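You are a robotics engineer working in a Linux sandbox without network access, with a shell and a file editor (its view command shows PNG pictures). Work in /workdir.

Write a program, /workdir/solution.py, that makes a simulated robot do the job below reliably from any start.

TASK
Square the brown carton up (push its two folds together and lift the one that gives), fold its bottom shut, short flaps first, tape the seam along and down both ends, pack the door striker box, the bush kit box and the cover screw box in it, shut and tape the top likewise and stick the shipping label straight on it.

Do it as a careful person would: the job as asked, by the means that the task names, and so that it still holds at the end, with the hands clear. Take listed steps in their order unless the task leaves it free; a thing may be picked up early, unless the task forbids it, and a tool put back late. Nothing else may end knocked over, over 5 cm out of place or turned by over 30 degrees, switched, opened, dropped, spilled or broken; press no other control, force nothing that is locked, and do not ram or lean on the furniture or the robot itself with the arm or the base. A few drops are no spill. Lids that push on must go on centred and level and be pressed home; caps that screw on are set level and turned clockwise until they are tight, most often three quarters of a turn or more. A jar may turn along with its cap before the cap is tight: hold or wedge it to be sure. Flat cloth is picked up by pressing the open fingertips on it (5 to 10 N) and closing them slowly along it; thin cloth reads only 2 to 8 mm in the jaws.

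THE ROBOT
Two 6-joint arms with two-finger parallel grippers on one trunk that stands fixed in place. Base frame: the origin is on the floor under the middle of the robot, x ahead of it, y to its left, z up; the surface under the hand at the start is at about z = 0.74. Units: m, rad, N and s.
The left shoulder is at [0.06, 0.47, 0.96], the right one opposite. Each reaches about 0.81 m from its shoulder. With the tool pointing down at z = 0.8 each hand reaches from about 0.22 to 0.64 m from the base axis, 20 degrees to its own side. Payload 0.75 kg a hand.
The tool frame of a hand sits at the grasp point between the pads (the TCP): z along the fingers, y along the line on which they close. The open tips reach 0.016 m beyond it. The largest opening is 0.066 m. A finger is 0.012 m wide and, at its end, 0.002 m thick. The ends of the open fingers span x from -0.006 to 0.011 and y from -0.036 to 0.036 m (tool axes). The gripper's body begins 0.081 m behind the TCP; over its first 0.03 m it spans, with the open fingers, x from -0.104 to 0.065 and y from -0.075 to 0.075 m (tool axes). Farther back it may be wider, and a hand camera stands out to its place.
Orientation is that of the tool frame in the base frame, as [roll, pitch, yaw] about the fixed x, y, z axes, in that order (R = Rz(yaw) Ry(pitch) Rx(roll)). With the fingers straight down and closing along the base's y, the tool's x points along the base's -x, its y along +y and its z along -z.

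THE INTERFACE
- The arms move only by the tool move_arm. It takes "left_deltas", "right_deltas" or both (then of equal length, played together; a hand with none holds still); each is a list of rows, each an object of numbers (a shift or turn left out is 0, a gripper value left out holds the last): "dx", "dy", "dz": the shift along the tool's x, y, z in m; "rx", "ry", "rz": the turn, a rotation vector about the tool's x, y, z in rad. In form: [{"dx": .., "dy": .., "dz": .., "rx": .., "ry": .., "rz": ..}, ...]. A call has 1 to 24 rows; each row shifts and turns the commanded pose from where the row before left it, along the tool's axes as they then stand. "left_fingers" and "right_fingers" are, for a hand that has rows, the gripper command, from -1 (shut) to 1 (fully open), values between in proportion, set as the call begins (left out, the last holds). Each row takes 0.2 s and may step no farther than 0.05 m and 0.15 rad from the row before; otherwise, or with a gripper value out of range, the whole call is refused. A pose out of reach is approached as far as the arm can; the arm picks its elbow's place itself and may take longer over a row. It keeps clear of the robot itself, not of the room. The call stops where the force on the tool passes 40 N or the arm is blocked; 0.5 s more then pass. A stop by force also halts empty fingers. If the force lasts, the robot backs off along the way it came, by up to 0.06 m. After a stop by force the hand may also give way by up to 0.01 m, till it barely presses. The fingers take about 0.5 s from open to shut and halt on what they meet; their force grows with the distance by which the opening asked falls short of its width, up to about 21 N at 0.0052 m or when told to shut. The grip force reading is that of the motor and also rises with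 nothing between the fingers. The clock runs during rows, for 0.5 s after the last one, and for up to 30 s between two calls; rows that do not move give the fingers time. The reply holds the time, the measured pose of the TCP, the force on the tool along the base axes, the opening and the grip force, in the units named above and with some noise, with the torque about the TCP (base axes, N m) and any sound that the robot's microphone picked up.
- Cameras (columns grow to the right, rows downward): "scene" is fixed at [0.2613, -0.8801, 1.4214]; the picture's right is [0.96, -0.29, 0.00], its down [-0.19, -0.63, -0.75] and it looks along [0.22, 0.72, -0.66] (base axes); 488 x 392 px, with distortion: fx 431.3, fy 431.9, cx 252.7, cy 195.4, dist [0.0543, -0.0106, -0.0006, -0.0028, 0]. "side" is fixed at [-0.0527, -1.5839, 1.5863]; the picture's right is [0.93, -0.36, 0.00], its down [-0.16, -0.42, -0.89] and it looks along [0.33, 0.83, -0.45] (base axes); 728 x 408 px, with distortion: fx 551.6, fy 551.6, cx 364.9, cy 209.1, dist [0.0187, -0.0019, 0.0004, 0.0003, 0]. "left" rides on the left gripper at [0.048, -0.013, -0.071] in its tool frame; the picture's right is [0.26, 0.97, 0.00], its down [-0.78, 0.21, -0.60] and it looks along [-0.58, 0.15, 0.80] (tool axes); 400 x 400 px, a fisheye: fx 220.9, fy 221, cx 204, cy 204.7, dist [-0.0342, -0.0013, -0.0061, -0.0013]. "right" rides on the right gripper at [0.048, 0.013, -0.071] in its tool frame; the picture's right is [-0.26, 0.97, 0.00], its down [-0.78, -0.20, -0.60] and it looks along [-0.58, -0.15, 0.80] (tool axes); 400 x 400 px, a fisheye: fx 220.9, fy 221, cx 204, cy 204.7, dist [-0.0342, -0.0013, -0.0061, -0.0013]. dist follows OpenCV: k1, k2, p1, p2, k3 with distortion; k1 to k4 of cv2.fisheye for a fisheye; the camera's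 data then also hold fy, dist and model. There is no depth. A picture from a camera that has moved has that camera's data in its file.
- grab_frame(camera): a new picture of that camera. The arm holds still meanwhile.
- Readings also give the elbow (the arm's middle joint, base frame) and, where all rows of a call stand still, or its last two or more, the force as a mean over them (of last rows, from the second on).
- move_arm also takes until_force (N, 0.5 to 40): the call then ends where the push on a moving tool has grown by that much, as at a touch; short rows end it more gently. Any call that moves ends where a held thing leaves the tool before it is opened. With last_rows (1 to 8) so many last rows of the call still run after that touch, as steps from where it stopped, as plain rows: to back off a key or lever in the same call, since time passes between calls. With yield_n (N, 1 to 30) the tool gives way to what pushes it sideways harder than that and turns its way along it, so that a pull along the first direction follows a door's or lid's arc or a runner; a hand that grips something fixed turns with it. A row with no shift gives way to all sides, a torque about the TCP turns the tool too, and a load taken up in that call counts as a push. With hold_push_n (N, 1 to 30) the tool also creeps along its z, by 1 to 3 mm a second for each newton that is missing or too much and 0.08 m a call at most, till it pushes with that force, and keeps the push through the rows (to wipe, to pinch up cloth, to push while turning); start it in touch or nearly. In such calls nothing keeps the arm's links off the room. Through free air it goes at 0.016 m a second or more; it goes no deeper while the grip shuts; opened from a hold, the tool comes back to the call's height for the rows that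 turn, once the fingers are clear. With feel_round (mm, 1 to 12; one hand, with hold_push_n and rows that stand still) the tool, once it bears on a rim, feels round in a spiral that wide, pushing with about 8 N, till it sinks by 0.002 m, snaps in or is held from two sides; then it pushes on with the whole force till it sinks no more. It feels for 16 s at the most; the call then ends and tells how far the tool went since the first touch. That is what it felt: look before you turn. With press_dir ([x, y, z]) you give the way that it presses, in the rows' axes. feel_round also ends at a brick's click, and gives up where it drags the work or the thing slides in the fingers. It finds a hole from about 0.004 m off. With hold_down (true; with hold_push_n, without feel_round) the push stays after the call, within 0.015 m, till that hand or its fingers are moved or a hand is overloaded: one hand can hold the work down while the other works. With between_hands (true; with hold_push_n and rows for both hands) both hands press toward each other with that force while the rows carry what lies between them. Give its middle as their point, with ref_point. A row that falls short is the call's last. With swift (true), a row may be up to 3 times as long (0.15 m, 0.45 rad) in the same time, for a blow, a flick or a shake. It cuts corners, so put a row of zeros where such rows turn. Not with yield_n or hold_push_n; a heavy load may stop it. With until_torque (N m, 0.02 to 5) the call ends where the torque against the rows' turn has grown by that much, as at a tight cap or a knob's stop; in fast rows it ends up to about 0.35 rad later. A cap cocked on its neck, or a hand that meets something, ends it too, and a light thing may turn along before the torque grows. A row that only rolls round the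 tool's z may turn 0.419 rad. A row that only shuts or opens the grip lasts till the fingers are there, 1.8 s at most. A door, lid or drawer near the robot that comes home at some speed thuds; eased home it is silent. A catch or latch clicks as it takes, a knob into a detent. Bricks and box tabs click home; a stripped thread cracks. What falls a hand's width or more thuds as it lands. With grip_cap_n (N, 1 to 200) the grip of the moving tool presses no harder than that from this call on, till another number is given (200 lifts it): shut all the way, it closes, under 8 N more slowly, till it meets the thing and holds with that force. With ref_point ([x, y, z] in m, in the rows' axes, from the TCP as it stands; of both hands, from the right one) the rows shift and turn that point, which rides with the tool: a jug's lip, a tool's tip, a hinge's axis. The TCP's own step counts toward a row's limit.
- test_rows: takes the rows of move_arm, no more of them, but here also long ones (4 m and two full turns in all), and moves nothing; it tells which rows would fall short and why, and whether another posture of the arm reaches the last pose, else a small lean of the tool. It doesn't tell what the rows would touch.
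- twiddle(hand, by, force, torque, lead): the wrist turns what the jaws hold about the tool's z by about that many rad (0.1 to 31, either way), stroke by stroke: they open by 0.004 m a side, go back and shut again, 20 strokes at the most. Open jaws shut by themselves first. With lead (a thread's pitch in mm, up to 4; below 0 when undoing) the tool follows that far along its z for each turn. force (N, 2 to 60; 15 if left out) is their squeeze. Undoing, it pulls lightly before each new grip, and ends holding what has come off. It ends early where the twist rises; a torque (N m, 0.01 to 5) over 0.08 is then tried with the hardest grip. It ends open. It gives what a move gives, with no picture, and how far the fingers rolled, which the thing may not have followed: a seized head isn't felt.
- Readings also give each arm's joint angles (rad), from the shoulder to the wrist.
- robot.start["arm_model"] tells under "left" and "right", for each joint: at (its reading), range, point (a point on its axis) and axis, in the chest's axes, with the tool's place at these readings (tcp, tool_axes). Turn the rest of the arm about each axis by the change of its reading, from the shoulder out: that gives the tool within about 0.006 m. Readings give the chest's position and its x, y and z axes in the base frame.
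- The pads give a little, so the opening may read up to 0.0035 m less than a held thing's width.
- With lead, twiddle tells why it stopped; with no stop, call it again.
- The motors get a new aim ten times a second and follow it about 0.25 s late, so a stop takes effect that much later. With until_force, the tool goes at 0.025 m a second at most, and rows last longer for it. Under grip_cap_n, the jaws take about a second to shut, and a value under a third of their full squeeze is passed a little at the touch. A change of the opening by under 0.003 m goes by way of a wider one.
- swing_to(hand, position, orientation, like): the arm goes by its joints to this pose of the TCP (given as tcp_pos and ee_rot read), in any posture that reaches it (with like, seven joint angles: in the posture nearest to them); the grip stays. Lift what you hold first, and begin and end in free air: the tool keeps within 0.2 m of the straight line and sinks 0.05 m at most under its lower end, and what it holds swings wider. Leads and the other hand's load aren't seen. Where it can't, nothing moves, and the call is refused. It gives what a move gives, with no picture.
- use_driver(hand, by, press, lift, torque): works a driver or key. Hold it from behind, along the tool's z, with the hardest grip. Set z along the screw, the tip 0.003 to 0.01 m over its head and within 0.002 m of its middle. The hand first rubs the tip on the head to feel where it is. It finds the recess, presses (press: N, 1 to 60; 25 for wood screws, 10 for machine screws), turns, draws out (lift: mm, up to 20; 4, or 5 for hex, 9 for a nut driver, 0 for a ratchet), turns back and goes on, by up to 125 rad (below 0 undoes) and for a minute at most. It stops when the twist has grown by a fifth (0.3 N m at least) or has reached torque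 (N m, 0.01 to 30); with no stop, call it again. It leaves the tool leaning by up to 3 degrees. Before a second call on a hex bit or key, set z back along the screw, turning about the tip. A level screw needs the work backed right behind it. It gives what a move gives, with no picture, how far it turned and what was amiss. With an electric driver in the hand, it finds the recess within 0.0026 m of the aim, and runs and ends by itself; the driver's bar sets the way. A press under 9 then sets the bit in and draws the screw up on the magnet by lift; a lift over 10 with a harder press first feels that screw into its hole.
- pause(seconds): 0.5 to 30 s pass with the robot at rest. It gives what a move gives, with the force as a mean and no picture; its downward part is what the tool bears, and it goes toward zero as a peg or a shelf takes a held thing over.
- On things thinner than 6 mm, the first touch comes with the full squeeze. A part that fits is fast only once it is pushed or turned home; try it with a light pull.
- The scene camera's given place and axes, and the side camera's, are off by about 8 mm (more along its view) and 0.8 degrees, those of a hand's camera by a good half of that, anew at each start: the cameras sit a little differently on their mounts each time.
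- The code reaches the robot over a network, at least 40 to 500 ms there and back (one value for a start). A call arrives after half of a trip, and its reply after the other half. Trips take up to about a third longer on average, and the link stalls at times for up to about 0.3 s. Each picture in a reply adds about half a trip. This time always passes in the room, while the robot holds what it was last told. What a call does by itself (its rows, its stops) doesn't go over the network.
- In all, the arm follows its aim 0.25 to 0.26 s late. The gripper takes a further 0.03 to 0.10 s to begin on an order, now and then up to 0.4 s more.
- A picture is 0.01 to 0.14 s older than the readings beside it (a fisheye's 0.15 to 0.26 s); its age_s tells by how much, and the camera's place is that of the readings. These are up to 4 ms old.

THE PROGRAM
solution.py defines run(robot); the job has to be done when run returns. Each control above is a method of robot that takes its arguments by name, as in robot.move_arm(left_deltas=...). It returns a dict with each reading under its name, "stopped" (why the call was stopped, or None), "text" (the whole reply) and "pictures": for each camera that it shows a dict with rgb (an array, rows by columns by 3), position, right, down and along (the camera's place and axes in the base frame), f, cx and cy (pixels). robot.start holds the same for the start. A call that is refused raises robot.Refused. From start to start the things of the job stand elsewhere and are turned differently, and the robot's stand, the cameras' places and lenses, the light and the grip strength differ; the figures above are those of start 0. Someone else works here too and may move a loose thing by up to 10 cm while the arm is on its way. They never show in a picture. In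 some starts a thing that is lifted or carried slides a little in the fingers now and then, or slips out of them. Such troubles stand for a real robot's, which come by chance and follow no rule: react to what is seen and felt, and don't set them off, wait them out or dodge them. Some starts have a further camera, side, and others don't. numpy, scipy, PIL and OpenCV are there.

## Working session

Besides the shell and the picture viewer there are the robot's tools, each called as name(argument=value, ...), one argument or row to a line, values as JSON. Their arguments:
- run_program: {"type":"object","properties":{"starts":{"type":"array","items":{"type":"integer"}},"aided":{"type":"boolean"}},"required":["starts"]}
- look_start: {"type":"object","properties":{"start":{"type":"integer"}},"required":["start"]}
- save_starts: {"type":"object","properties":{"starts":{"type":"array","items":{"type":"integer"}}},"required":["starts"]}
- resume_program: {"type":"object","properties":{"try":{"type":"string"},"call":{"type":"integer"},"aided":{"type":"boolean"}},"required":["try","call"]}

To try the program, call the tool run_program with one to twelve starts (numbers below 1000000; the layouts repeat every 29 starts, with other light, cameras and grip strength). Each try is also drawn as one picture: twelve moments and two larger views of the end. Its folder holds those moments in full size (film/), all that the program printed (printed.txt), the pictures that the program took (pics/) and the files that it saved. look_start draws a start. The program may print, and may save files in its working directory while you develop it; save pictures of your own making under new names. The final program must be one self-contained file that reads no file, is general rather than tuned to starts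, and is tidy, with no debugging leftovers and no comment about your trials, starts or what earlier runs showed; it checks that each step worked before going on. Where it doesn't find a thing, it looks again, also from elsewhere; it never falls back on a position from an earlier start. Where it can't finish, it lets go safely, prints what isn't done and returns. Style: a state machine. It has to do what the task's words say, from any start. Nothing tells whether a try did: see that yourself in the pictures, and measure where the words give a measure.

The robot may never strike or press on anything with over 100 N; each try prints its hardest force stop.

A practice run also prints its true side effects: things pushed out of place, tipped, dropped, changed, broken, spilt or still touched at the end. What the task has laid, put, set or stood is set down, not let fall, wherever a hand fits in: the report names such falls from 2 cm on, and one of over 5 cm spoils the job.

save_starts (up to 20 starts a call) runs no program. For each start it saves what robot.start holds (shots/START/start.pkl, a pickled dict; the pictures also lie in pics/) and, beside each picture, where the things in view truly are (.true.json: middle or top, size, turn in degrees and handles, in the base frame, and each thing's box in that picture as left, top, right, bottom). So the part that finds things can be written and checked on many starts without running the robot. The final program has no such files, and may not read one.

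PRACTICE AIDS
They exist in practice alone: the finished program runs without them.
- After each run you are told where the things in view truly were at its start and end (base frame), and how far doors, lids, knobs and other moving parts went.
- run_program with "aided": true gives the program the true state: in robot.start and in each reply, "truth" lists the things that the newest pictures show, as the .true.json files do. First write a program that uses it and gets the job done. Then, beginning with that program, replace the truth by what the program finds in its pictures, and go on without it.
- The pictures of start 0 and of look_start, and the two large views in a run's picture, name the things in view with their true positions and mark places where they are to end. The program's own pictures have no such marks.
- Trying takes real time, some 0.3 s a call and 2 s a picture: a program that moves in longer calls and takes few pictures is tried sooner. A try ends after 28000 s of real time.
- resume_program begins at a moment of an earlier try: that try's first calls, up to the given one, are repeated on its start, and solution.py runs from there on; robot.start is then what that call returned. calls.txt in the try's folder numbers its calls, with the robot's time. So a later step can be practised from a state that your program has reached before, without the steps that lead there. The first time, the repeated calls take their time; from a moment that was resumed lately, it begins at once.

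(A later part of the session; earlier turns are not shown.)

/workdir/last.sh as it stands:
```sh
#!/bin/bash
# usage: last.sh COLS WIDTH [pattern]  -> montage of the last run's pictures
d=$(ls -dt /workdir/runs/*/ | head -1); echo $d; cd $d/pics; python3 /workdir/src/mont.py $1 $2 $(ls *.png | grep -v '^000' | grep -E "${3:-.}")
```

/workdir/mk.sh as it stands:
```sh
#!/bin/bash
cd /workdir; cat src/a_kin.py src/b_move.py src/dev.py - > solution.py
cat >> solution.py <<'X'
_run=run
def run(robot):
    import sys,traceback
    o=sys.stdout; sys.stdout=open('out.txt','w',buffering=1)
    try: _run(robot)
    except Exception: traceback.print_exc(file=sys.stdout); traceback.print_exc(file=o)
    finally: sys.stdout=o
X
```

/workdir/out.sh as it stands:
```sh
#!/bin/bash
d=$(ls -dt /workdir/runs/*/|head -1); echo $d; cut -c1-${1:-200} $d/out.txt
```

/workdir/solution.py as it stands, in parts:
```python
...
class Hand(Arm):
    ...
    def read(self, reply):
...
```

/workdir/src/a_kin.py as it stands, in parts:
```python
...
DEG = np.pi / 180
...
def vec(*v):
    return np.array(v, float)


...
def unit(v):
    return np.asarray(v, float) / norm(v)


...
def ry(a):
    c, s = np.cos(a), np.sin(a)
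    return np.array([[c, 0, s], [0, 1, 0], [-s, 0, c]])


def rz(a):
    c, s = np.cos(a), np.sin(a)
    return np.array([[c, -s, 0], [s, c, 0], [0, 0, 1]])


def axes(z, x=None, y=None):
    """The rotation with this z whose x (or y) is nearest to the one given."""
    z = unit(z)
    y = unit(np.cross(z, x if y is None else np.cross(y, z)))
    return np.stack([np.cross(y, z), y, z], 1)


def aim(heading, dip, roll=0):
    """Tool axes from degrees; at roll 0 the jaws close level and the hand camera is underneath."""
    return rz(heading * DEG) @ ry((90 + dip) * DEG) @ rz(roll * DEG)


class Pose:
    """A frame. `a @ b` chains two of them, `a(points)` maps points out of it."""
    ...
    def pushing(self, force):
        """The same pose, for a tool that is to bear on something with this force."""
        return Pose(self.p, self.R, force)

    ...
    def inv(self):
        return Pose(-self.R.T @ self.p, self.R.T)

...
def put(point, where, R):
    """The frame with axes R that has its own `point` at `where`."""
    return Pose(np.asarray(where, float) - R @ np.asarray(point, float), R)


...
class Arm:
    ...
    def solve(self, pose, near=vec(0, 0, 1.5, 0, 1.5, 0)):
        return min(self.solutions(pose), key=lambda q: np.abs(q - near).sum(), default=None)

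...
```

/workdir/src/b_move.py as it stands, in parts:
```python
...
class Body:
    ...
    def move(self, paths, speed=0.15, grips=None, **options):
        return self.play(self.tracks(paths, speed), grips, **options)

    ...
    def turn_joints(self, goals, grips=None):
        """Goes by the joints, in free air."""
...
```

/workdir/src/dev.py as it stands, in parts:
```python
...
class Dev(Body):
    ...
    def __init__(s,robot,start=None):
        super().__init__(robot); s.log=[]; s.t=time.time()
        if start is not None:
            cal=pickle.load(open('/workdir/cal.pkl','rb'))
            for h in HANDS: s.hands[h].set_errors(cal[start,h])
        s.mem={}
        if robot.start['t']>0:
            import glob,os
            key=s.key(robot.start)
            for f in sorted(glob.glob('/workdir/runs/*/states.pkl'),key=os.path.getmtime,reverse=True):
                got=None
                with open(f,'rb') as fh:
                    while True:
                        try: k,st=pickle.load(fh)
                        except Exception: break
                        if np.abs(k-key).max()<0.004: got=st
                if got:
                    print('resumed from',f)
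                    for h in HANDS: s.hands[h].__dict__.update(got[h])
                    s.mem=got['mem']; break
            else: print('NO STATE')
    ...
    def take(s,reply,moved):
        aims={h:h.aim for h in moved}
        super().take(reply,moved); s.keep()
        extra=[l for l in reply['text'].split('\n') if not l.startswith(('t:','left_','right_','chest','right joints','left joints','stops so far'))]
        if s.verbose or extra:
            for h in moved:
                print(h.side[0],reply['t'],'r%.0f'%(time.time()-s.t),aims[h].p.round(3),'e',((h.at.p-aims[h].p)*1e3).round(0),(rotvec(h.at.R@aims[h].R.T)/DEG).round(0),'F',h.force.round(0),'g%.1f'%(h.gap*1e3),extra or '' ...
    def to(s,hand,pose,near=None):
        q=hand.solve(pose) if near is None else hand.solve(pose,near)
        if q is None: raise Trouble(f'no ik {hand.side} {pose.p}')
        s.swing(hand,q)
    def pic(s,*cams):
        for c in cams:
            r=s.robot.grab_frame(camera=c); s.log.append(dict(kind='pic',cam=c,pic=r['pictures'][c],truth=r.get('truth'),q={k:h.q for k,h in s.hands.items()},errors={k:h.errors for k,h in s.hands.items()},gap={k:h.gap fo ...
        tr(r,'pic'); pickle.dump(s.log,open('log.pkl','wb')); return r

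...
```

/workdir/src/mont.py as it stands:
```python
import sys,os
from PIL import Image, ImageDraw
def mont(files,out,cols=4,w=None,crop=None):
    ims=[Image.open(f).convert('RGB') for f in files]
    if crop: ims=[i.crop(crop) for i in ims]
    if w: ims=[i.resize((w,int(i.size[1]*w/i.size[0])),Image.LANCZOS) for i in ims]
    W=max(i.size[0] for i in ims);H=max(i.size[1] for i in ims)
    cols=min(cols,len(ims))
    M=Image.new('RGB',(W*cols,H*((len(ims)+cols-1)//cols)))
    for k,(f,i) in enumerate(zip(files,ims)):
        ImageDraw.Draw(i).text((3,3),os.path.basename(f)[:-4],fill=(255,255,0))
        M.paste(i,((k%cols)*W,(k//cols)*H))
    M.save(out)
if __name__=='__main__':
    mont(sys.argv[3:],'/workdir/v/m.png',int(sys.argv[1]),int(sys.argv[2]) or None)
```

View /workdir/v/m.png

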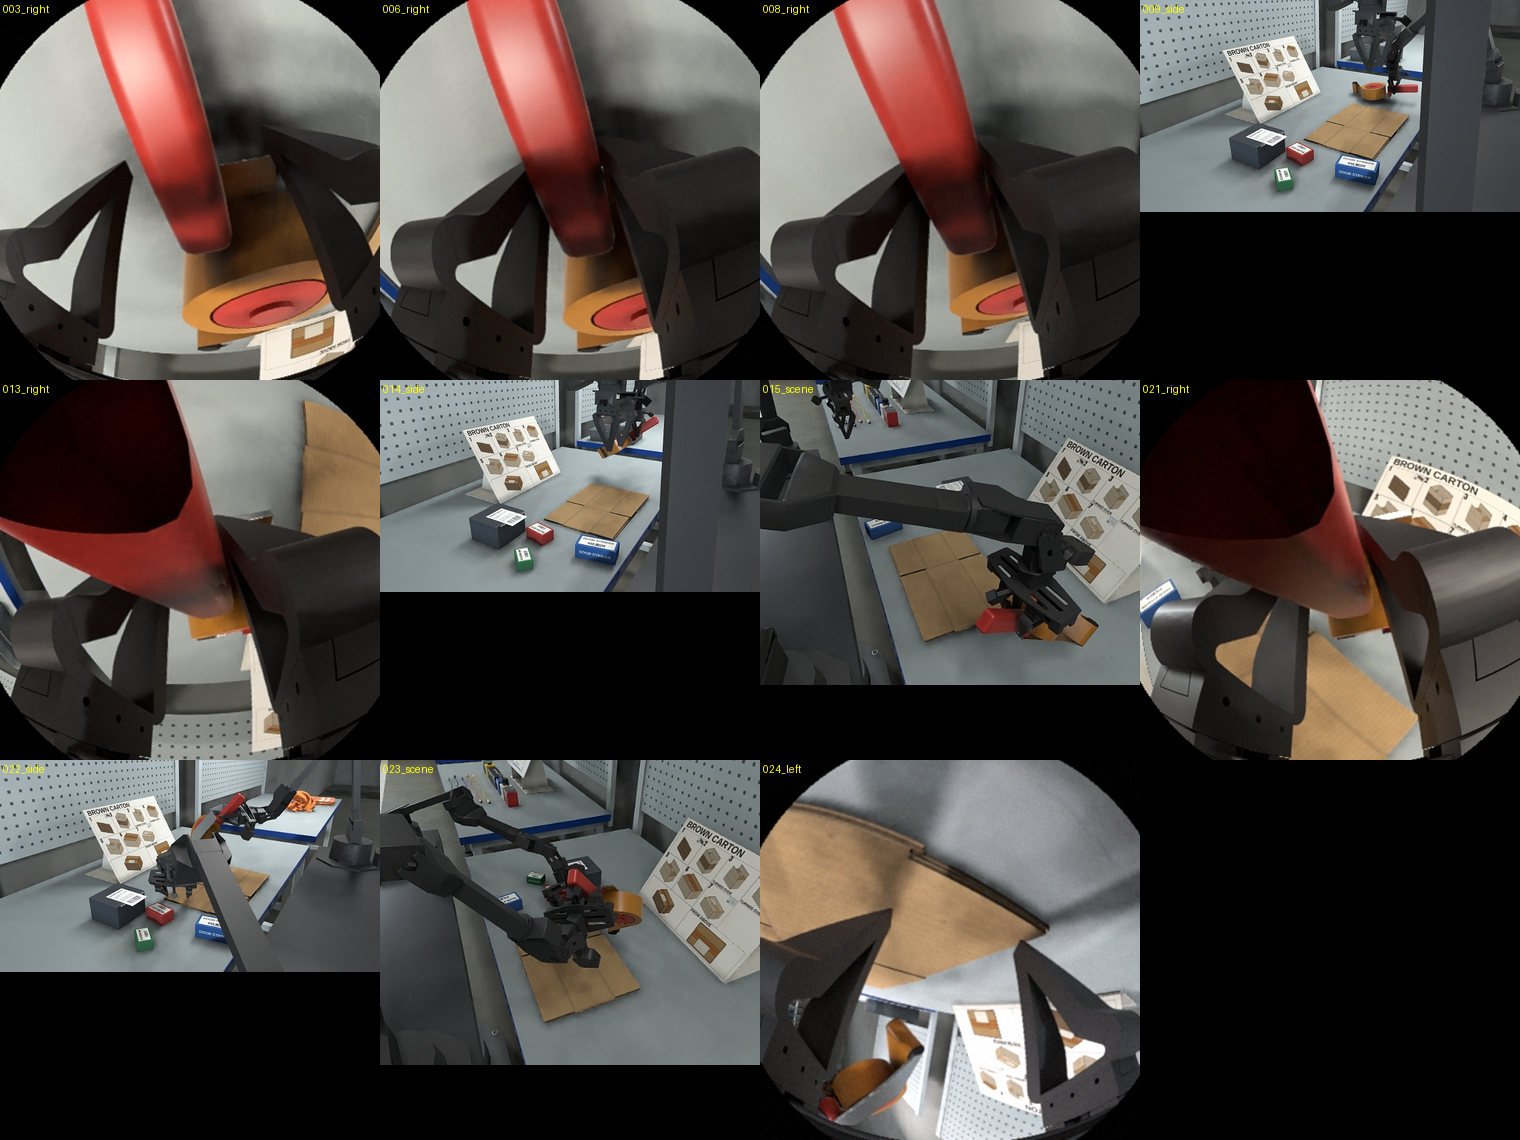

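```bash
cd /workdir; cat >> src/dev.py <<'E'
ROLLER=vec(0.142,-0.051,0.002); tip=vec(0,0,0.016)
def gunR(h,n,phi):
    gz=-vec(np.cos(h*DEG),np.sin(h*DEG),0); t=-np.cross(gz,n)
    return axes(gz,x=np.cos(phi*DEG)*n+np.sin(phi*DEG)*t)
E
./mk.sh <<'E'
def run(robot):
    b=Dev(robot,13); L,R=b.left,b.right
    T=Pose((0.479,-0.516,0.93),rz(11*DEG)@ry(37*DEG)).inv@Pose((0.437,-0.542,0.959),rz(10*DEG)@ry(1*DEG)@axes(-Z,x=-X))
    R.load=(0.5,T.inv(0,0,0)); R.bears_at=T.inv(ROLLER)
    t=unit([-1,1,0]); p0=vec(0.5,-0.3,0.7645)
    def P(s,h,phi,f=0): return (put(ROLLER,p0+t*s+Z*h,gunR(45,-Z,phi))@T).pushing(-Z*f)
    b.turn_joints({R:R.solve(P(0,0.03,-20),R.goal)}); print(R.q); b.pic('left','side')
    b.move({R:[P(0,0,-20),P(0,0,-20,6)]},0.03); b.pic('left')
    for s in (0.03,0.06,0.09):
        b.move({R:P(s,0,-20,6)},0.03); b.pic('left')
    b.move({R:P(0.09,0.03,-20)},0.03); b.pic('left','side')
E
```

```text
(no output)
```

resume_program(
  try="011_start13",
  call=17,
  aided=true,
)

```text
start 13: the program ran to its end; ended at 29 s after 7 calls; force stops 0; side effects: sp carton left top is still touched; sp gun is still touched; picture: runs/012_start13/film.png
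truly, at the start (base frame, m): brown carton middle [0.44, -0.125, 0.742], turned -90.0 degrees; door striker box middle [0.323, 0.072, 0.761], turned -169.0 degrees; brown carton inside top [0.395, -0.125, 0.818], turned -90.0 degrees; bush kit box middle [0.507, 0.082, 0.758], turned -10.0 degrees; cover screw box middle [0.472, 0.201, 0.755], turned -42.0 degrees; shipping label middle [0.588, 0.13, 0.815], turned -90.0 degrees; brown carton left bottom flap middle [0.355, -0.09, 0.748], turned to 0.0 degrees (shut 90.0, open 0.0); brown carton front bottom flap middle [0.351, -0.125, 0.742], turned to 0.0 degrees (shut 90.0, open 0.0); brown carton left wall middle [0.44, -0.09, 0.748], turned to 2.0 degrees (shut 90.0, open 0.0); brown carton back bottom flap middle [0.351, -0.275, 0.751], turned to 0.0 degrees (shut 90.0, open 0.0); brown carton back wall middle [0.44, -0.275, 0.751], turned to 178.0 degrees (shut 90.0, open 0.0); brown carton right bottom flap middle [0.355, -0.31, 0.744], turned to -0.0 degrees (shut 90.0, open 0.0); brown carton left top flap middle [0.525, -0.09, 0.748], turned to 0.0 degrees (shut 90.0, open 0.0); brown carton right wall middle [0.44, -0.31, 0.744], turned to 2.0 degrees (shut 90.0, open 0.0); brown carton front top flap middle [0.529, -0.125, 0.742], turned to 0.0 degrees (shut 90.0, open 0.0); brown carton back top flap middle [0.529, -0.275, 0.751], turned to 0.0 degrees (shut 90.0, open 0.0)
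truly, at the end (base frame, m): brown carton middle [0.442, -0.128, 0.742], turned -91.0 degrees; door striker box middle [0.323, 0.072, 0.761], turned -169.0 degrees; brown carton inside top [0.398, -0.128, 0.818], turned -91.0 degrees; bush kit box middle [0.507, 0.082, 0.758], turned -10.0 degrees; cover screw box middle [0.472, 0.201, 0.755], turned -42.0 degrees; shipping label middle [0.588, 0.13, 0.815], turned -90.0 degrees; brown carton left top flap middle [0.528, -0.094, 0.748], turned to 0.2 degrees (shut 90.0, open 0.0); red tape gun middle [0.482, -0.278, 0.915], turned -41.0 degrees; brown carton front top flap middle [0.531, -0.129, 0.742], turned to 0.1 degrees (shut 90.0, open 0.0); brown carton left wall middle [0.443, -0.093, 0.748], turned to 2.0 degrees (shut 90.0, open 0.0); brown carton left bottom flap middle [0.358, -0.092, 0.748], turned to 0.0 degrees (shut 90.0, open 0.0); brown carton front bottom flap middle [0.354, -0.127, 0.742], turned to -0.0 degrees (shut 90.0, open 0.0); label feeder middle [0.621, 0.13, 0.777], turned -90.0 degrees; brown carton back wall middle [0.441, -0.278, 0.751], turned to 178.0 degrees (shut 90.0, open 0.0); brown carton back top flap middle [0.53, -0.279, 0.75], turned to 0.4 degrees (shut 90.0, open 0.0); brown carton right wall middle [0.441, -0.313, 0.744], turned to 2.0 degrees (shut 90.0, open 0.0)
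truly, parts that move: brown carton left bottom flap turns from 90 (shut) to 0 (open) degrees: 0 at the start, 0 to 0 on the way, 0 at the end; brown carton front bottom flap turns from 90 (shut) to 0 (open) degrees: 0 at the start, 0 to 0 on the way, -0 at the end; brown carton left wall turns from 90 (shut) to 0 (open) degrees: 2 at the start, 2 to 2 on the way, 2 at the end; brown carton back bottom flap turns from 90 (shut) to 0 (open) degrees: 0 at the start, 0 to 0 on the way, 0 at the end; brown carton back wall turns from 90 (shut) to 0 (open) degrees: 178 at the start, 178 to 178 on the way, 178 at the end; brown carton right bottom flap turns from 90 (shut) to 0 (open) degrees: -0 at the start, -0 to -0 on the way, -0 at the end; brown carton left top flap turns from 90 (shut) to 0 (open) degrees: 0 at the start, 0 to 0.3 on the way, 0.2 at the end; brown carton right wall turns from 90 (shut) to 0 (open) degrees: 2 at the start, 2 to 2 on the way, 2 at the end
Traceback (most recent call last):
  File "solution.py", line 402, in run
    try: _run(robot)
         ~~~~^^^^^^^
  File "solution.py", line 396, in run
    b.move({R:P(s,0,-20,6)},0.03); b.pic('left')
    ~~~~~~^^^^^^^^^^^^^^^^^^^^^^^
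  File "solution.py", line 288, in move
    return self.play(self.tracks(paths, speed), grips, **options)
                     ~~~~~~~~~~~^^^^^^^^^^^^^^
  File "solution.py", line 283, in tracks
    raise Trouble(f'the {hand.side} hand cannot follow its path at {pose.p.round(3)}')
<run_path>.Trouble: the right hand cannot follow its path at [ 0.454 -0.245  0.96 ]
```

```bash
cd /workdir; sed -n 14,18p runs/011_start13/calls.txt; ./out.sh; ./last.sh 4 380
```

```text
14 14.4 s pause
15 16.4 s swing_to
16 18.3 s move_arm
17 22.7 s move_arm
18 22.8 s grab_frame
/workdir/runs/012_start13/
resumed from /workdir/runs/011_start13/states.pkl
r 25.1 r4 [ 0.479 -0.27   0.99 ] e [-1. -2. -5.] [0. 1. 0.] F [ 1.  0. -4.] g21.8 
[ 0.38386057 -0.05227437  2.21080564  1.56596614  0.10497516  1.134     ]
   T pic carton [0.442, -0.128, 0.742] y-91 t0 lw=2 rw=2 gun [0.5, -0.299, 0.935] y-42 t91
r 27.2 r9 [ 0.479 -0.27   0.96 ] e [ 2. -0.  4.] [-0. -1.  0.] F [ 1. -1.  5.] g21.8 
   T pic carton [0.442, -0.128, 0.742] y-91 t0 lw=2 rw=2 gun [0.503, -0.298, 0.915] y-40 t92
r 29.1 r13 [ 0.458 -0.249  0.96 ] e [ 1. -2.  4.] [ 0. -1.  0.] F [4. 1. 1.] g21.8 
   T pic carton [0.442, -0.128, 0.742] y-91 t0 lw=2 rw=2 gun [0.482, -0.278, 0.915] y-41 t92
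Traceback (most recent call last):
  File "solution.py", line 402, in run
    try: _run(robot)
         ~~~~^^^^^^^
  File "solution.py", line 396, in run
    b.move({R:P(s,0,-20,6)},0.03); b.pic('left')
    ~~~~~~^^^^^^^^^^^^^^^^^^^^^^^
  File "solution.py", line 288, in move
    return self.play(self.tracks(paths, speed), grips, **options)
                     ~~~~~~~~~~~^^^^^^^^^^^^^^
  File "solution.py", line 283, in tracks
    raise Trouble(f'the {hand.side} hand cannot follow its path at {pose.p.round(3)}')
<run_path>.Trouble: the right hand cannot follow its path at [ 0.454 -0.245  0.96 ]
/workdir/runs/012_start13/
```

View /workdir/v/m.png

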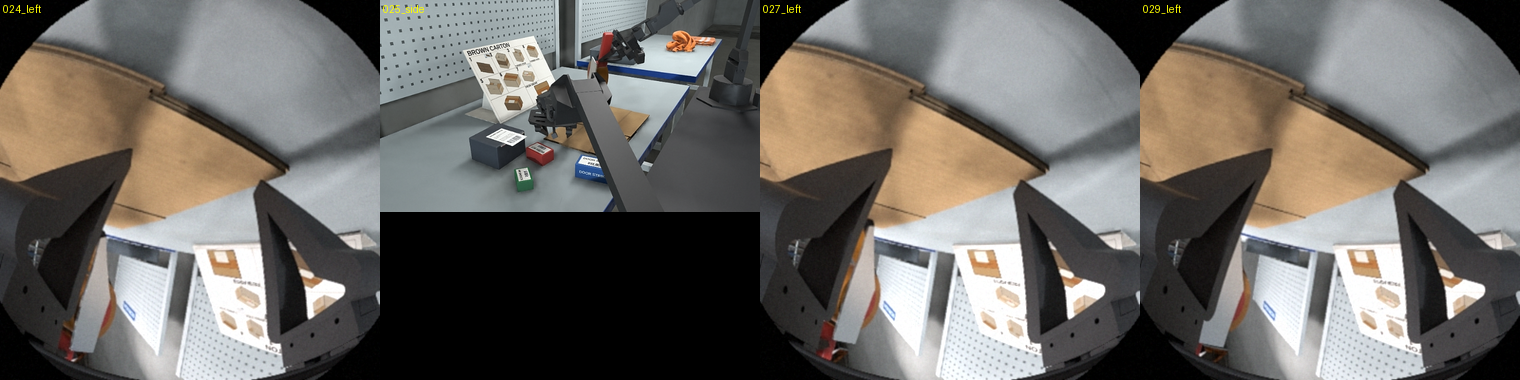

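```bash
cd /workdir; cat >> src/dev.py <<'E'
def eye(hand,frm,at,up=Z):
    """tool pose whose camera at frm sees `at` in its free direction, upright"""
    Rc=axes(vec(-0.22,-0.06*hand.sign,0.97),x=X); Rw=axes(np.subtract(at,frm),x=up)
    return put(hand.lens.p,frm,Rw@Rc.T)
E
./mk.sh <<'E'
def run(robot):
    b=Dev(robot,13); L,R=b.left,b.right
    T=Pose((0.479,-0.516,0.93),rz(11*DEG)@ry(37*DEG)).inv@Pose((0.437,-0.542,0.959),rz(10*DEG)@ry(1*DEG)@axes(-Z,x=-X))
    R.load=(0.6,T.inv(0,0,0)); R.bears_at=T.inv(ROLLER)
    t=Y; p0=vec(0.47,-0.33,0.7645)
    def P(s,h,phi,f=0): return (put(ROLLER,p0+t*s+Z*h,gunR(0,-Z,phi))@T).pushing(-Z*f)
    b.move({L:L.aim.pushing((0,0,0))+Z*0.12,R:R.aim.pushing((0,0,0))+Z*0.03})
    b.to(L,eye(L,(0.52,-0.1,0.93),(0.47,-0.28,0.77))); b.pic('left')
    b.turn_joints({R:R.solve(P(0,0.03,-20),R.goal)}); print(R.q); b.pic('left')
    b.move({R:[P(0,0,-20),P(0,0,-20,6)]},0.03); b.pic('left')
    for s in (0.04,0.08):
        b.move({R:P(s,0,-20,6)},0.03); b.pic('left')
    b.move({R:P(0.08,0.04,-20)},0.03); b.pic('left')
    b.move({R:P(0.08,0.04,30)},0.03); b.pic('left')
    b.move({R:P(0.12,0.04,60)},0.03); b.pic('left')
E
```

```text
(no output)
```

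resume_program(
  try="011_start13",
  call=17,
  aided=true,
)

```text
start 13: the program ran to its end; ended at 24 s after 1 calls; force stops 0; side effects: sp gun is still touched; picture: runs/013_start13/film.png
truly, at the start (base frame, m): brown carton middle [0.44, -0.125, 0.742], turned -90.0 degrees; door striker box middle [0.323, 0.072, 0.761], turned -169.0 degrees; brown carton inside top [0.395, -0.125, 0.818], turned -90.0 degrees; bush kit box middle [0.507, 0.082, 0.758], turned -10.0 degrees; cover screw box middle [0.472, 0.201, 0.755], turned -42.0 degrees; shipping label middle [0.588, 0.13, 0.815], turned -90.0 degrees; brown carton left bottom flap middle [0.355, -0.09, 0.748], turned to 0.0 degrees (shut 90.0, open 0.0); brown carton front bottom flap middle [0.351, -0.125, 0.742], turned to 0.0 degrees (shut 90.0, open 0.0); brown carton left wall middle [0.44, -0.09, 0.748], turned to 2.0 degrees (shut 90.0, open 0.0); brown carton back bottom flap middle [0.351, -0.275, 0.751], turned to 0.0 degrees (shut 90.0, open 0.0); brown carton back wall middle [0.44, -0.275, 0.751], turned to 178.0 degrees (shut 90.0, open 0.0); brown carton right bottom flap middle [0.355, -0.31, 0.744], turned to -0.0 degrees (shut 90.0, open 0.0); brown carton left top flap middle [0.525, -0.09, 0.748], turned to 0.0 degrees (shut 90.0, open 0.0); brown carton right wall middle [0.44, -0.31, 0.744], turned to 2.0 degrees (shut 90.0, open 0.0); brown carton front top flap middle [0.529, -0.125, 0.742], turned to 0.0 degrees (shut 90.0, open 0.0); brown carton back top flap middle [0.529, -0.275, 0.751], turned to 0.0 degrees (shut 90.0, open 0.0)
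truly, at the end (base frame, m): brown carton middle [0.441, -0.126, 0.742], turned -90.0 degrees; door striker box middle [0.323, 0.072, 0.761], turned -169.0 degrees; bush kit box middle [0.507, 0.082, 0.758], turned -10.0 degrees; cover screw box middle [0.472, 0.201, 0.755], turned -42.0 degrees; shipping label middle [0.588, 0.13, 0.815], turned -90.0 degrees; red tape gun middle [0.527, -0.27, 0.988], turned 23.0 degrees; brown carton left top flap middle [0.526, -0.092, 0.748], turned to 0.3 degrees (shut 90.0, open 0.0); brown carton front top flap middle [0.53, -0.127, 0.742], turned to 0.0 degrees (shut 90.0, open 0.0); brown carton left wall middle [0.442, -0.091, 0.748], turned to 2.0 degrees (shut 90.0, open 0.0); brown carton left bottom flap middle [0.357, -0.091, 0.748], turned to 0.0 degrees (shut 90.0, open 0.0); label feeder middle [0.621, 0.13, 0.777], turned -90.0 degrees; brown carton front bottom flap middle [0.353, -0.126, 0.742], turned to -0.0 degrees (shut 90.0, open 0.0); brown carton back top flap middle [0.53, -0.277, 0.751], turned to 0.0 degrees (shut 90.0, open 0.0); brown carton back wall middle [0.441, -0.276, 0.751], turned to 178.0 degrees (shut 90.0, open 0.0); brown carton right wall middle [0.441, -0.312, 0.744], turned to 2.0 degrees (shut 90.0, open 0.0); brown carton right top flap middle [0.526, -0.312, 0.744], turned to -0.0 degrees (shut 90.0, open 0.0)
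truly, parts that move: brown carton left bottom flap turns from 90 (shut) to 0 (open) degrees: 0 at the start, 0 to 0 on the way, 0 at the end; brown carton front bottom flap turns from 90 (shut) to 0 (open) degrees: 0 at the start, 0 to 0 on the way, -0 at the end; brown carton left wall turns from 90 (shut) to 0 (open) degrees: 2 at the start, 2 to 2 on the way, 2 at the end; brown carton back bottom flap turns from 90 (shut) to 0 (open) degrees: 0 at the start, 0 to 0 on the way, 0 at the end; brown carton back wall turns from 90 (shut) to 0 (open) degrees: 178 at the start, 178 to 178 on the way, 178 at the end; brown carton right bottom flap turns from 90 (shut) to 0 (open) degrees: -0 at the start, -0 to -0 on the way, -0 at the end; brown carton left top flap turns from 90 (shut) to 0 (open) degrees: 0 at the start, 0 to 0.3 on the way, 0.3 at the end; brown carton right wall turns from 90 (shut) to 0 (open) degrees: 2 at the start, 2 to 2 on the way, 2 at the end
Traceback (most recent call last):
  File "solution.py", line 410, in run
    try: _run(robot)
         ~~~~^^^^^^^
  File "solution.py", line 398, in run
    b.to(L,eye(L,(0.52,-0.1,0.93),(0.47,-0.28,0.77))); b.pic('left')
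    ~~~~^^^^^^^^^^^^^^^^^^^^^^^^^^^^^^^^^^^^^^^^^^^^^
  File "solution.py", line 374, in to
    if q is None: raise Trouble(f'no ik {hand.side} {pose.p}')
                  ^^^^^^^^^^^^^^^^^^^^^^^^^^^^^^^^^^^^^^^^^^^^
<run_path>.Trouble: no ik left [ 0.50010754 -0.13579634  0.84748202]
```

```bash
cd /workdir; ./out.sh; ./last.sh 4 380
```

```text
/workdir/runs/013_start13/
resumed from /workdir/runs/011_start13/states.pkl
l 24.1 r1 [ 0.527 -0.041  0.882] e [ 1.  2. -5.] [0. 0. 0.] F [ 1. -2. -2.] g65.9 
r 24.1 r1 [ 0.481 -0.272  1.03 ] e [-1. -1. -3.] [-0.  0.  0.] F [ 0. -0. -9.] g21.5 
Traceback (most recent call last):
  File "solution.py", line 410, in run
    try: _run(robot)
         ~~~~^^^^^^^
  File "solution.py", line 398, in run
    b.to(L,eye(L,(0.52,-0.1,0.93),(0.47,-0.28,0.77))); b.pic('left')
    ~~~~^^^^^^^^^^^^^^^^^^^^^^^^^^^^^^^^^^^^^^^^^^^^^
  File "solution.py", line 374, in to
    if q is None: raise Trouble(f'no ik {hand.side} {pose.p}')
                  ^^^^^^^^^^^^^^^^^^^^^^^^^^^^^^^^^^^^^^^^^^^^
<run_path>.Trouble: no ik left [ 0.50010754 -0.13579634  0.84748202]
/workdir/runs/013_start13/./last.sh: line 3: cd: /workdir/runs/013_start13//pics: No such file or directory
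ls: cannot access '*.png': No such file or directory
Traceback (most recent call last):
  File "/workdir/src/mont.py", line 15, in <module>
    mont(sys.argv[3:],'/workdir/v/m.png',int(sys.argv[1]),int(sys.argv[2]) or None)
    ~~~~^^^^^^^^^^^^^^^^^^^^^^^^^^^^^^^^^^^^^^^^^^^^^^^^^^^^^^^^^^^^^^^^^^^^^^^^^^^
  File "/workdir/src/mont.py", line 7, in mont
    W=max(i.size[0] for i in ims);H=max(i.size[1] for i in ims)
ValueError: max() iterable argument is empty
```

View /workdir/v/m.png

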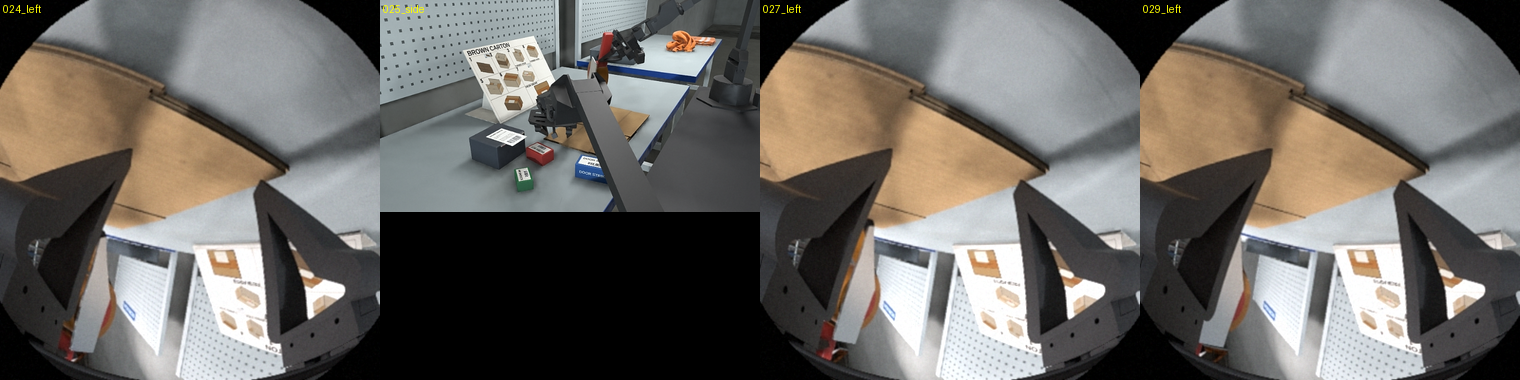

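```bash
cd /workdir; python3 - <<'E'
s=open('src/dev.py').read()
s=s.replace("""        s.mem={}
        if robot.start['t']>0:""","""        s.mem={}; s.dry=hasattr(robot,'dry')
        if s.dry and robot.dry:
            for h in HANDS: s.hands[h].__dict__.update(robot.dry[h])
            s.mem=robot.dry['mem']
        elif robot.start['t']>0:""")
s=s.replace("""        aims={h:h.aim for h in moved}
""","""        aims={h:h.aim for h in moved}
        if s.dry:
            for h in moved: h.q=h.goal.copy(); print(h.side[0],h.aim.p.round(3),h.q.round(2))
            return
""")
s=s.replace("""    def pic(s,*cams):
""","""    def pic(s,*cams):
        if s.dry: return s.reply
""")
open('src/dev.py','w').write(s)
E
cat > dry.py <<'E'
import sys,pickle,runpy
m=runpy.run_path('/workdir/solution.py')
class Dry:
    class Refused(Exception): pass
    start=pickle.load(open('/workdir/shots/13/start.pkl','rb')); dry=None
    def __getattr__(s,n): return lambda **k: dict(s.start,text='')
r=Dry()
if len(sys.argv)>2:
    d='/workdir/runs/'+sys.argv[1]; t=float(open(d+'/calls.txt').read().split('\n')[int(sys.argv[2])-1].split()[1])
    with open(d+'/states.pkl','rb') as f:
        while True:
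            try: k,st=pickle.load(f)
            except Exception: break
            if k[0]*100<t+0.1: r.dry=st
try: m['_run'](r); print('DRY OK')
except Exception as e:
    import traceback; print('DRY FAIL',repr(e),[l.line for l in traceback.extract_tb(e.__traceback__)[1:3]])
E
sed -i 's/(0.52,-0.1,0.93),(0.47,-0.28,0.77)/(0.33,-0.1,0.87),(0.47,-0.29,0.78)/' solution.py; python3 dry.py 011_start13 17
```

```text
DRY FAIL Trouble('the left hand cannot follow its path at [0.275 0.123 1.193]') ['b.move({L:L.aim.pushing((0,0,0))+Z*0.12,R:R.aim.pushing((0,0,0))+Z*0.03})', 'return self.play(self.tracks(paths, speed), grips, **options)']
```

```bash
cd /workdir; python3 - <<'E'
import pickle,runpy
m=runpy.run_path('/workdir/solution.py')
with open('runs/011_start13/states.pkl','rb') as f:
    k,st=pickle.load(f); print(k)
E
```

```text
[ 0.02    0.2667  0.1148  1.0753  0.4404 -0.5418  0.8636]
```

```bash
cd /workdir; sed -n '/^def run/,/^_run=run/p' solution.py | sed '/^_run=run/,$d' > exp.py; cat > mk.sh <<'E'
#!/bin/bash
# mk.sh [run call] : builds solution.py from exp.py and dry-runs it
cd /workdir; cat src/a_kin.py src/b_move.py src/dev.py exp.py > solution.py
cat >> solution.py <<'X'
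_run=run
def run(robot):
    import sys,traceback
    o=sys.stdout; sys.stdout=open('out.txt','w',buffering=1)
    try: _run(robot)
    except Exception: traceback.print_exc(file=sys.stdout,limit=3)
    finally: sys.stdout=o
X
python3 dry.py $@
E
./mk.sh 011_start13 17
```

```text
l [ 0.527 -0.041  0.882] [ 0.76  0.98  0.68  0.35  0.9  -0.63]
r [ 0.481 -0.272  1.03 ] [0.19 0.08 2.34 2.45 0.97 0.11]
l [ 0.361 -0.158  0.806] [ 1.23  1.07  1.29 -2.55  0.68 -0.45]
r [ 0.477 -0.294  0.99 ] [ 0.71  0.05  2.07  1.9  -0.82  1.42]
[ 0.70780425  0.05001823  2.07203548  1.9014482  -0.82341476  1.42354934]
r [ 0.477 -0.294  0.96 ] [ 0.71  0.11  2.11  1.8  -0.8   1.56]
r [ 0.477 -0.254  0.96 ] [ 0.79  0.18  2.01  1.87 -0.87  1.54]
r [ 0.477 -0.214  0.96 ] [ 0.86  0.27  1.89  1.93 -0.94  1.52]
r [ 0.477 -0.214  1.   ] [ 0.87  0.2   1.83  2.01 -0.98  1.37]
DRY FAIL Trouble('the right hand cannot follow its path at [ 0.477 -0.349  0.965]') ["b.move({R:P(0.08,0.04,30)},0.03); b.pic('left')", 'return self.play(self.tracks(paths, speed), grips, **options)']
```

```bash
cd /workdir; sed -i 's/b.turn_joints({R:R.solve(P(0,0.03,-20),R.goal)})/b.to(R,P(0,0.05,-20))/; s/P(0.12,0.04,60)/P(0.12,0.04,45)/' exp.py; ./mk.sh 011_start13 17
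```

```text
l [ 0.527 -0.041  0.882] [ 0.76  0.98  0.68  0.35  0.9  -0.63]
r [ 0.481 -0.272  1.03 ] [0.19 0.08 2.34 2.45 0.97 0.11]
l [ 0.361 -0.158  0.806] [ 1.23  1.07  1.29 -2.55  0.68 -0.45]
r [ 0.477 -0.294  1.01 ] [ 0.71  0.02  2.04 -1.18  0.8  -1.81]
[ 0.70807383  0.01596161  2.03818721 -1.17924389  0.80103932 -1.80634751]
r [ 0.477 -0.294  0.96 ] [ 0.71  0.11  2.11 -1.34  0.75 -1.58]
r [ 0.477 -0.254  0.96 ] [ 0.79  0.18  2.01 -1.27  0.83 -1.6 ]
r [ 0.477 -0.214  0.96 ] [ 0.86  0.27  1.89 -1.22  0.9  -1.63]
r [ 0.477 -0.214  1.   ] [ 0.87  0.2   1.83 -1.13  0.94 -1.77]
DRY FAIL Trouble('the right hand cannot follow its path at [ 0.477 -0.355  0.964]') ["b.move({R:P(0.08,0.04,30)},0.03); b.pic('left')", 'return self.play(self.tracks(paths, speed), grips, **options)']
```

```bash
cd /workdir; sed -i 's/gunR(0,/gunR(-25,/; s/t=Y; p0=vec(0.47/t=rz(-25*DEG)@Y; p0=vec(0.45/; s/P(0.12,0.04,45)/P(0.14,0.02,40)/' exp.py; ./mk.sh 011_start13 17|tail -5
```

```text
r [ 0.505 -0.228  1.   ] [ 0.84  0.44  1.46 -1.    1.33 -1.7 ]
r [ 0.436 -0.376  0.958] [ 0.5  -0.16  2.49 -1.81  0.5  -0.29]
r [ 0.436 -0.376  0.958] [ 0.5  -0.16  2.49 -1.81  0.5  -0.29]
r [ 0.451 -0.344  0.913] [ 0.54  0.07  2.5  -2.26  0.64  0.37]
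DRY OK
```

resume_program(
  try="011_start13",
  call=17,
  aided=true,
)

```text
start 13: the program ran to its end; ended at 23 s after 0 calls; force stops 0; side effects: sp carton left top is still touched; sp gun is still touched; sp gun does not stay where it was left; picture: runs/014_start13/film.png
truly, at the start (base frame, m): brown carton middle [0.44, -0.125, 0.742], turned -90.0 degrees; door striker box middle [0.323, 0.072, 0.761], turned -169.0 degrees; brown carton inside top [0.395, -0.125, 0.818], turned -90.0 degrees; bush kit box middle [0.507, 0.082, 0.758], turned -10.0 degrees; cover screw box middle [0.472, 0.201, 0.755], turned -42.0 degrees; shipping label middle [0.588, 0.13, 0.815], turned -90.0 degrees; brown carton left bottom flap middle [0.355, -0.09, 0.748], turned to 0.0 degrees (shut 90.0, open 0.0); brown carton front bottom flap middle [0.351, -0.125, 0.742], turned to 0.0 degrees (shut 90.0, open 0.0); brown carton left wall middle [0.44, -0.09, 0.748], turned to 2.0 degrees (shut 90.0, open 0.0); brown carton back bottom flap middle [0.351, -0.275, 0.751], turned to 0.0 degrees (shut 90.0, open 0.0); brown carton back wall middle [0.44, -0.275, 0.751], turned to 178.0 degrees (shut 90.0, open 0.0); brown carton right bottom flap middle [0.355, -0.31, 0.744], turned to -0.0 degrees (shut 90.0, open 0.0); brown carton left top flap middle [0.525, -0.09, 0.748], turned to 0.0 degrees (shut 90.0, open 0.0); brown carton right wall middle [0.44, -0.31, 0.744], turned to 2.0 degrees (shut 90.0, open 0.0); brown carton front top flap middle [0.529, -0.125, 0.742], turned to 0.0 degrees (shut 90.0, open 0.0); brown carton back top flap middle [0.529, -0.275, 0.751], turned to 0.0 degrees (shut 90.0, open 0.0)
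truly, at the end (base frame, m): brown carton middle [0.442, -0.128, 0.742], turned -91.0 degrees; door striker box middle [0.323, 0.072, 0.761], turned -169.0 degrees; bush kit box middle [0.507, 0.082, 0.758], turned -10.0 degrees; cover screw box middle [0.472, 0.201, 0.755], turned -42.0 degrees; shipping label middle [0.588, 0.13, 0.815], turned -90.0 degrees; brown carton left top flap middle [0.527, -0.094, 0.748], turned to 0.3 degrees (shut 90.0, open 0.0); red tape gun middle [0.521, -0.277, 0.951], turned 19.0 degrees; brown carton front top flap middle [0.531, -0.129, 0.742], turned to 0.0 degrees (shut 90.0, open 0.0); brown carton left wall middle [0.443, -0.093, 0.748], turned to 2.0 degrees (shut 90.0, open 0.0); brown carton left bottom flap middle [0.358, -0.092, 0.748], turned to 0.0 degrees (shut 90.0, open 0.0); brown carton front bottom flap middle [0.353, -0.127, 0.742], turned to -0.0 degrees (shut 90.0, open 0.0); label feeder middle [0.621, 0.13, 0.777], turned -90.0 degrees; brown carton back top flap middle [0.53, -0.279, 0.751], turned to 0.0 degrees (shut 90.0, open 0.0); brown carton back wall middle [0.441, -0.278, 0.751], turned to 178.0 degrees (shut 90.0, open 0.0); brown carton right wall middle [0.441, -0.313, 0.744], turned to 2.0 degrees (shut 90.0, open 0.0); brown carton right top flap middle [0.525, -0.314, 0.744], turned to -0.0 degrees (shut 90.0, open 0.0)
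truly, parts that move: brown carton left bottom flap turns from 90 (shut) to 0 (open) degrees: 0 at the start, 0 to 0 on the way, 0 at the end; brown carton front bottom flap turns from 90 (shut) to 0 (open) degrees: 0 at the start, 0 to 0 on the way, -0 at the end; brown carton left wall turns from 90 (shut) to 0 (open) degrees: 2 at the start, 2 to 2 on the way, 2 at the end; brown carton back bottom flap turns from 90 (shut) to 0 (open) degrees: 0 at the start, 0 to 0 on the way, 0 at the end; brown carton back wall turns from 90 (shut) to 0 (open) degrees: 178 at the start, 178 to 178 on the way, 178 at the end; brown carton right bottom flap turns from 90 (shut) to 0 (open) degrees: -0 at the start, -0 to -0 on the way, -0 at the end; brown carton left top flap turns from 90 (shut) to 0 (open) degrees: 0 at the start, 0 to 0.3 on the way, 0.3 at the end; brown carton right wall turns from 90 (shut) to 0 (open) degrees: 2 at the start, 2 to 2 on the way, 2 at the end
```

```bash
cd /workdir; ./out.sh; ./last.sh 4 380
```

```text
/workdir/runs/014_start13/
Traceback (most recent call last):
  File "solution.py", line 417, in run
    try: _run(robot)
         ~~~~^^^^^^^
  File "solution.py", line 399, in run
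    b=Dev(robot,13); L,R=b.left,b.right
  File "solution.py", line 348, in __init__
    for h in HANDS: s.hands[h].__dict__.update(robot.dry[h])
                                               ~~~~~~~~~^^^
TypeError: 'function' object is not subscriptable
/workdir/runs/014_start13/./last.sh: line 3: cd: /workdir/runs/014_start13//pics: No such file or directory
ls: cannot access '*.png': No such file or directory
Traceback (most recent call last):
  File "/workdir/src/mont.py", line 15, in <module>
    mont(sys.argv[3:],'/workdir/v/m.png',int(sys.argv[1]),int(sys.argv[2]) or None)
    ~~~~^^^^^^^^^^^^^^^^^^^^^^^^^^^^^^^^^^^^^^^^^^^^^^^^^^^^^^^^^^^^^^^^^^^^^^^^^^^
  File "/workdir/src/mont.py", line 7, in mont
    W=max(i.size[0] for i in ims);H=max(i.size[1] for i in ims)
ValueError: max() iterable argument is empty
```

View /workdir/v/m.png

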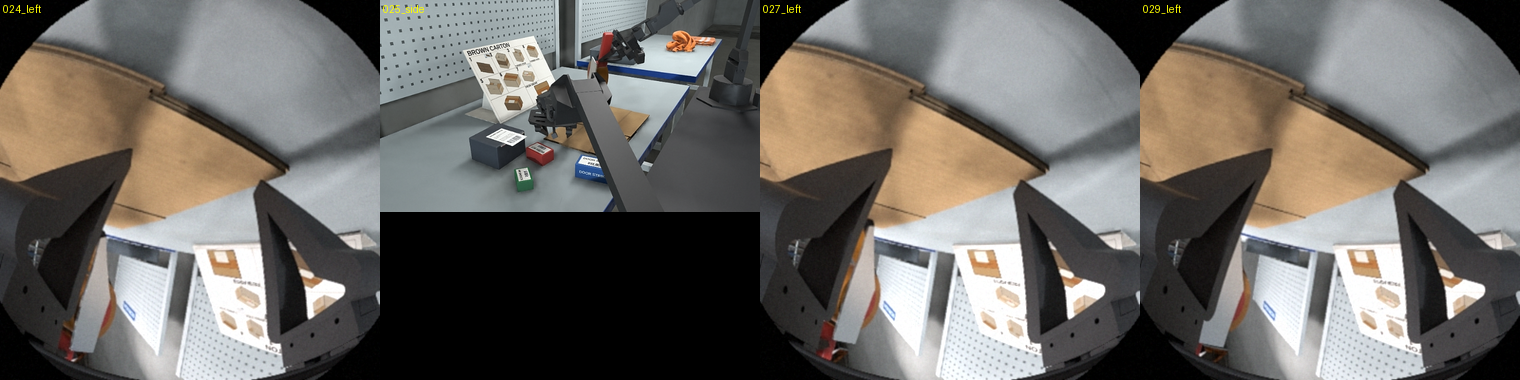

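```bash
cd /workdir; sed -i "s/hasattr(robot,'dry')/type(robot).__name__=='Dry'/" src/dev.py; sed -i 's#^d=#rm -f /workdir/v/m.png; d=#' last.sh; ./mk.sh 011_start13 17|tail -1
```

```text
DRY OK
```

resume_program(
  try="011_start13",
  call=17,
  aided=true,
)

```text
start 13: the program ran to its end; ended at 28 s after 4 calls; force stops 0; side effects: sp gun is still touched; sp carton left bottom is still touched; picture: runs/015_start13/film.png
truly, at the start (base frame, m): brown carton middle [0.44, -0.125, 0.742], turned -90.0 degrees; door striker box middle [0.323, 0.072, 0.761], turned -169.0 degrees; brown carton inside top [0.395, -0.125, 0.818], turned -90.0 degrees; bush kit box middle [0.507, 0.082, 0.758], turned -10.0 degrees; cover screw box middle [0.472, 0.201, 0.755], turned -42.0 degrees; shipping label middle [0.588, 0.13, 0.815], turned -90.0 degrees; brown carton left bottom flap middle [0.355, -0.09, 0.748], turned to 0.0 degrees (shut 90.0, open 0.0); brown carton front bottom flap middle [0.351, -0.125, 0.742], turned to 0.0 degrees (shut 90.0, open 0.0); brown carton left wall middle [0.44, -0.09, 0.748], turned to 2.0 degrees (shut 90.0, open 0.0); brown carton back bottom flap middle [0.351, -0.275, 0.751], turned to 0.0 degrees (shut 90.0, open 0.0); brown carton back wall middle [0.44, -0.275, 0.751], turned to 178.0 degrees (shut 90.0, open 0.0); brown carton right bottom flap middle [0.355, -0.31, 0.744], turned to -0.0 degrees (shut 90.0, open 0.0); brown carton left top flap middle [0.525, -0.09, 0.748], turned to 0.0 degrees (shut 90.0, open 0.0); brown carton right wall middle [0.44, -0.31, 0.744], turned to 2.0 degrees (shut 90.0, open 0.0); brown carton front top flap middle [0.529, -0.125, 0.742], turned to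 0.0 degrees (shut 90.0, open 0.0); brown carton back top flap middle [0.529, -0.275, 0.751], turned to 0.0 degrees (shut 90.0, open 0.0)
truly, at the end (base frame, m): brown carton middle [0.431, -0.128, 0.742], turned -93.0 degrees; door striker box middle [0.323, 0.072, 0.761], turned -169.0 degrees; brown carton inside top [0.386, -0.125, 0.819], turned -93.0 degrees; bush kit box middle [0.507, 0.082, 0.758], turned -10.0 degrees; cover screw box middle [0.472, 0.201, 0.755], turned -42.0 degrees; shipping label middle [0.588, 0.13, 0.815], turned -90.0 degrees; red tape gun middle [0.522, -0.276, 0.99], turned 19.0 degrees; brown carton front bottom flap middle [0.342, -0.123, 0.742], turned to -0.1 degrees (shut 90.0, open 0.0); brown carton left wall middle [0.433, -0.093, 0.748], turned to 2.0 degrees (shut 90.0, open 0.0); brown carton left bottom flap middle [0.348, -0.088, 0.748], turned to 0.6 degrees (shut 90.0, open 0.0); brown carton back wall middle [0.422, -0.278, 0.751], turned to 178.0 degrees (shut 90.0, open 0.0); brown carton back bottom flap middle [0.333, -0.273, 0.751], turned to 0.0 degrees (shut 90.0, open 0.0); brown carton front top flap middle [0.519, -0.133, 0.742], turned to 0.0 degrees (shut 90.0, open 0.0); brown carton left top flap middle [0.518, -0.098, 0.748], turned to 0.3 degrees (shut 90.0, open 0.0); brown carton right wall middle [0.42, -0.313, 0.745], turned to 2.0 degrees (shut 90.0, open 0.0); brown carton right bottom flap middle [0.335, -0.308, 0.744], turned to -0.0 degrees (shut 90.0, open 0.0)
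truly, parts that move: brown carton left bottom flap turns from 90 (shut) to 0 (open) degrees: 0 at the start, 0 to 0.6 on the way, 0.6 at the end; brown carton front bottom flap turns from 90 (shut) to 0 (open) degrees: 0 at the start, -0.1 to 0 on the way, -0.1 at the end; brown carton left wall turns from 90 (shut) to 0 (open) degrees: 2 at the start, 2 to 2 on the way, 2 at the end; brown carton back bottom flap turns from 90 (shut) to 0 (open) degrees: 0 at the start, 0 to 0 on the way, 0 at the end; brown carton back wall turns from 90 (shut) to 0 (open) degrees: 178 at the start, 178 to 178 on the way, 178 at the end; brown carton right bottom flap turns from 90 (shut) to 0 (open) degrees: -0 at the start, -0 to -0 on the way, -0 at the end; brown carton left top flap turns from 90 (shut) to 0 (open) degrees: 0 at the start, 0 to 0.3 on the way, 0.3 at the end; brown carton right wall turns from 90 (shut) to 0 (open) degrees: 2 at the start, 2 to 2 on the way, 2 at the end
```

```bash
cd /workdir; ./out.sh; ./last.sh 4 380
```

```text
/workdir/runs/015_start13/
resumed from /workdir/runs/011_start13/states.pkl
l 24.1 r2 [ 0.527 -0.041  0.882] e [ 1.  2. -5.] [0. 0. 0.] F [ 0. -2. -2.] g65.9 
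r 24.1 r2 [ 0.481 -0.272  1.03 ] e [-1. -0. -2.] [0. 0. 0.] F [ 0. -0. -9.] g21.8 
l 28.1 r7 [ 0.361 -0.158  0.806] e [28. -1. 49.] [-5. -3.  2.] F [ 8. -8. 18.] g65.9 
   T pic carton [0.431, -0.128, 0.742] y-93 t0 lw=2 rw=2 gun [0.522, -0.276, 0.99] y19 t123
Traceback (most recent call last):
  File "solution.py", line 309, in swing
    reply = self.robot.swing_to(hand=hand.side, position=pose.p.tolist(), like=np.insert(q, 2, 0).tolist(),
Refused: it found no way there; nothing moved

During handling of the above exception, another exception occurred:

Traceback (most recent call last):
  File "solution.py", line 417, in run
    try: _run(robot)
         ~~~~^^^^^^^
  File "solution.py", line 406, in run
    b.to(R,P(0,0.05,-20)); print(R.q); b.pic('left')
    ~~~~^^^^^^^^^^^^^^^^^
  File "solution.py", line 381, in to
    s.swing(hand,q)
    ~~~~~~~^^^^^^^^
<run_path>.Trouble: it found no way there; nothing moved
/workdir/runs/015_start13/
```

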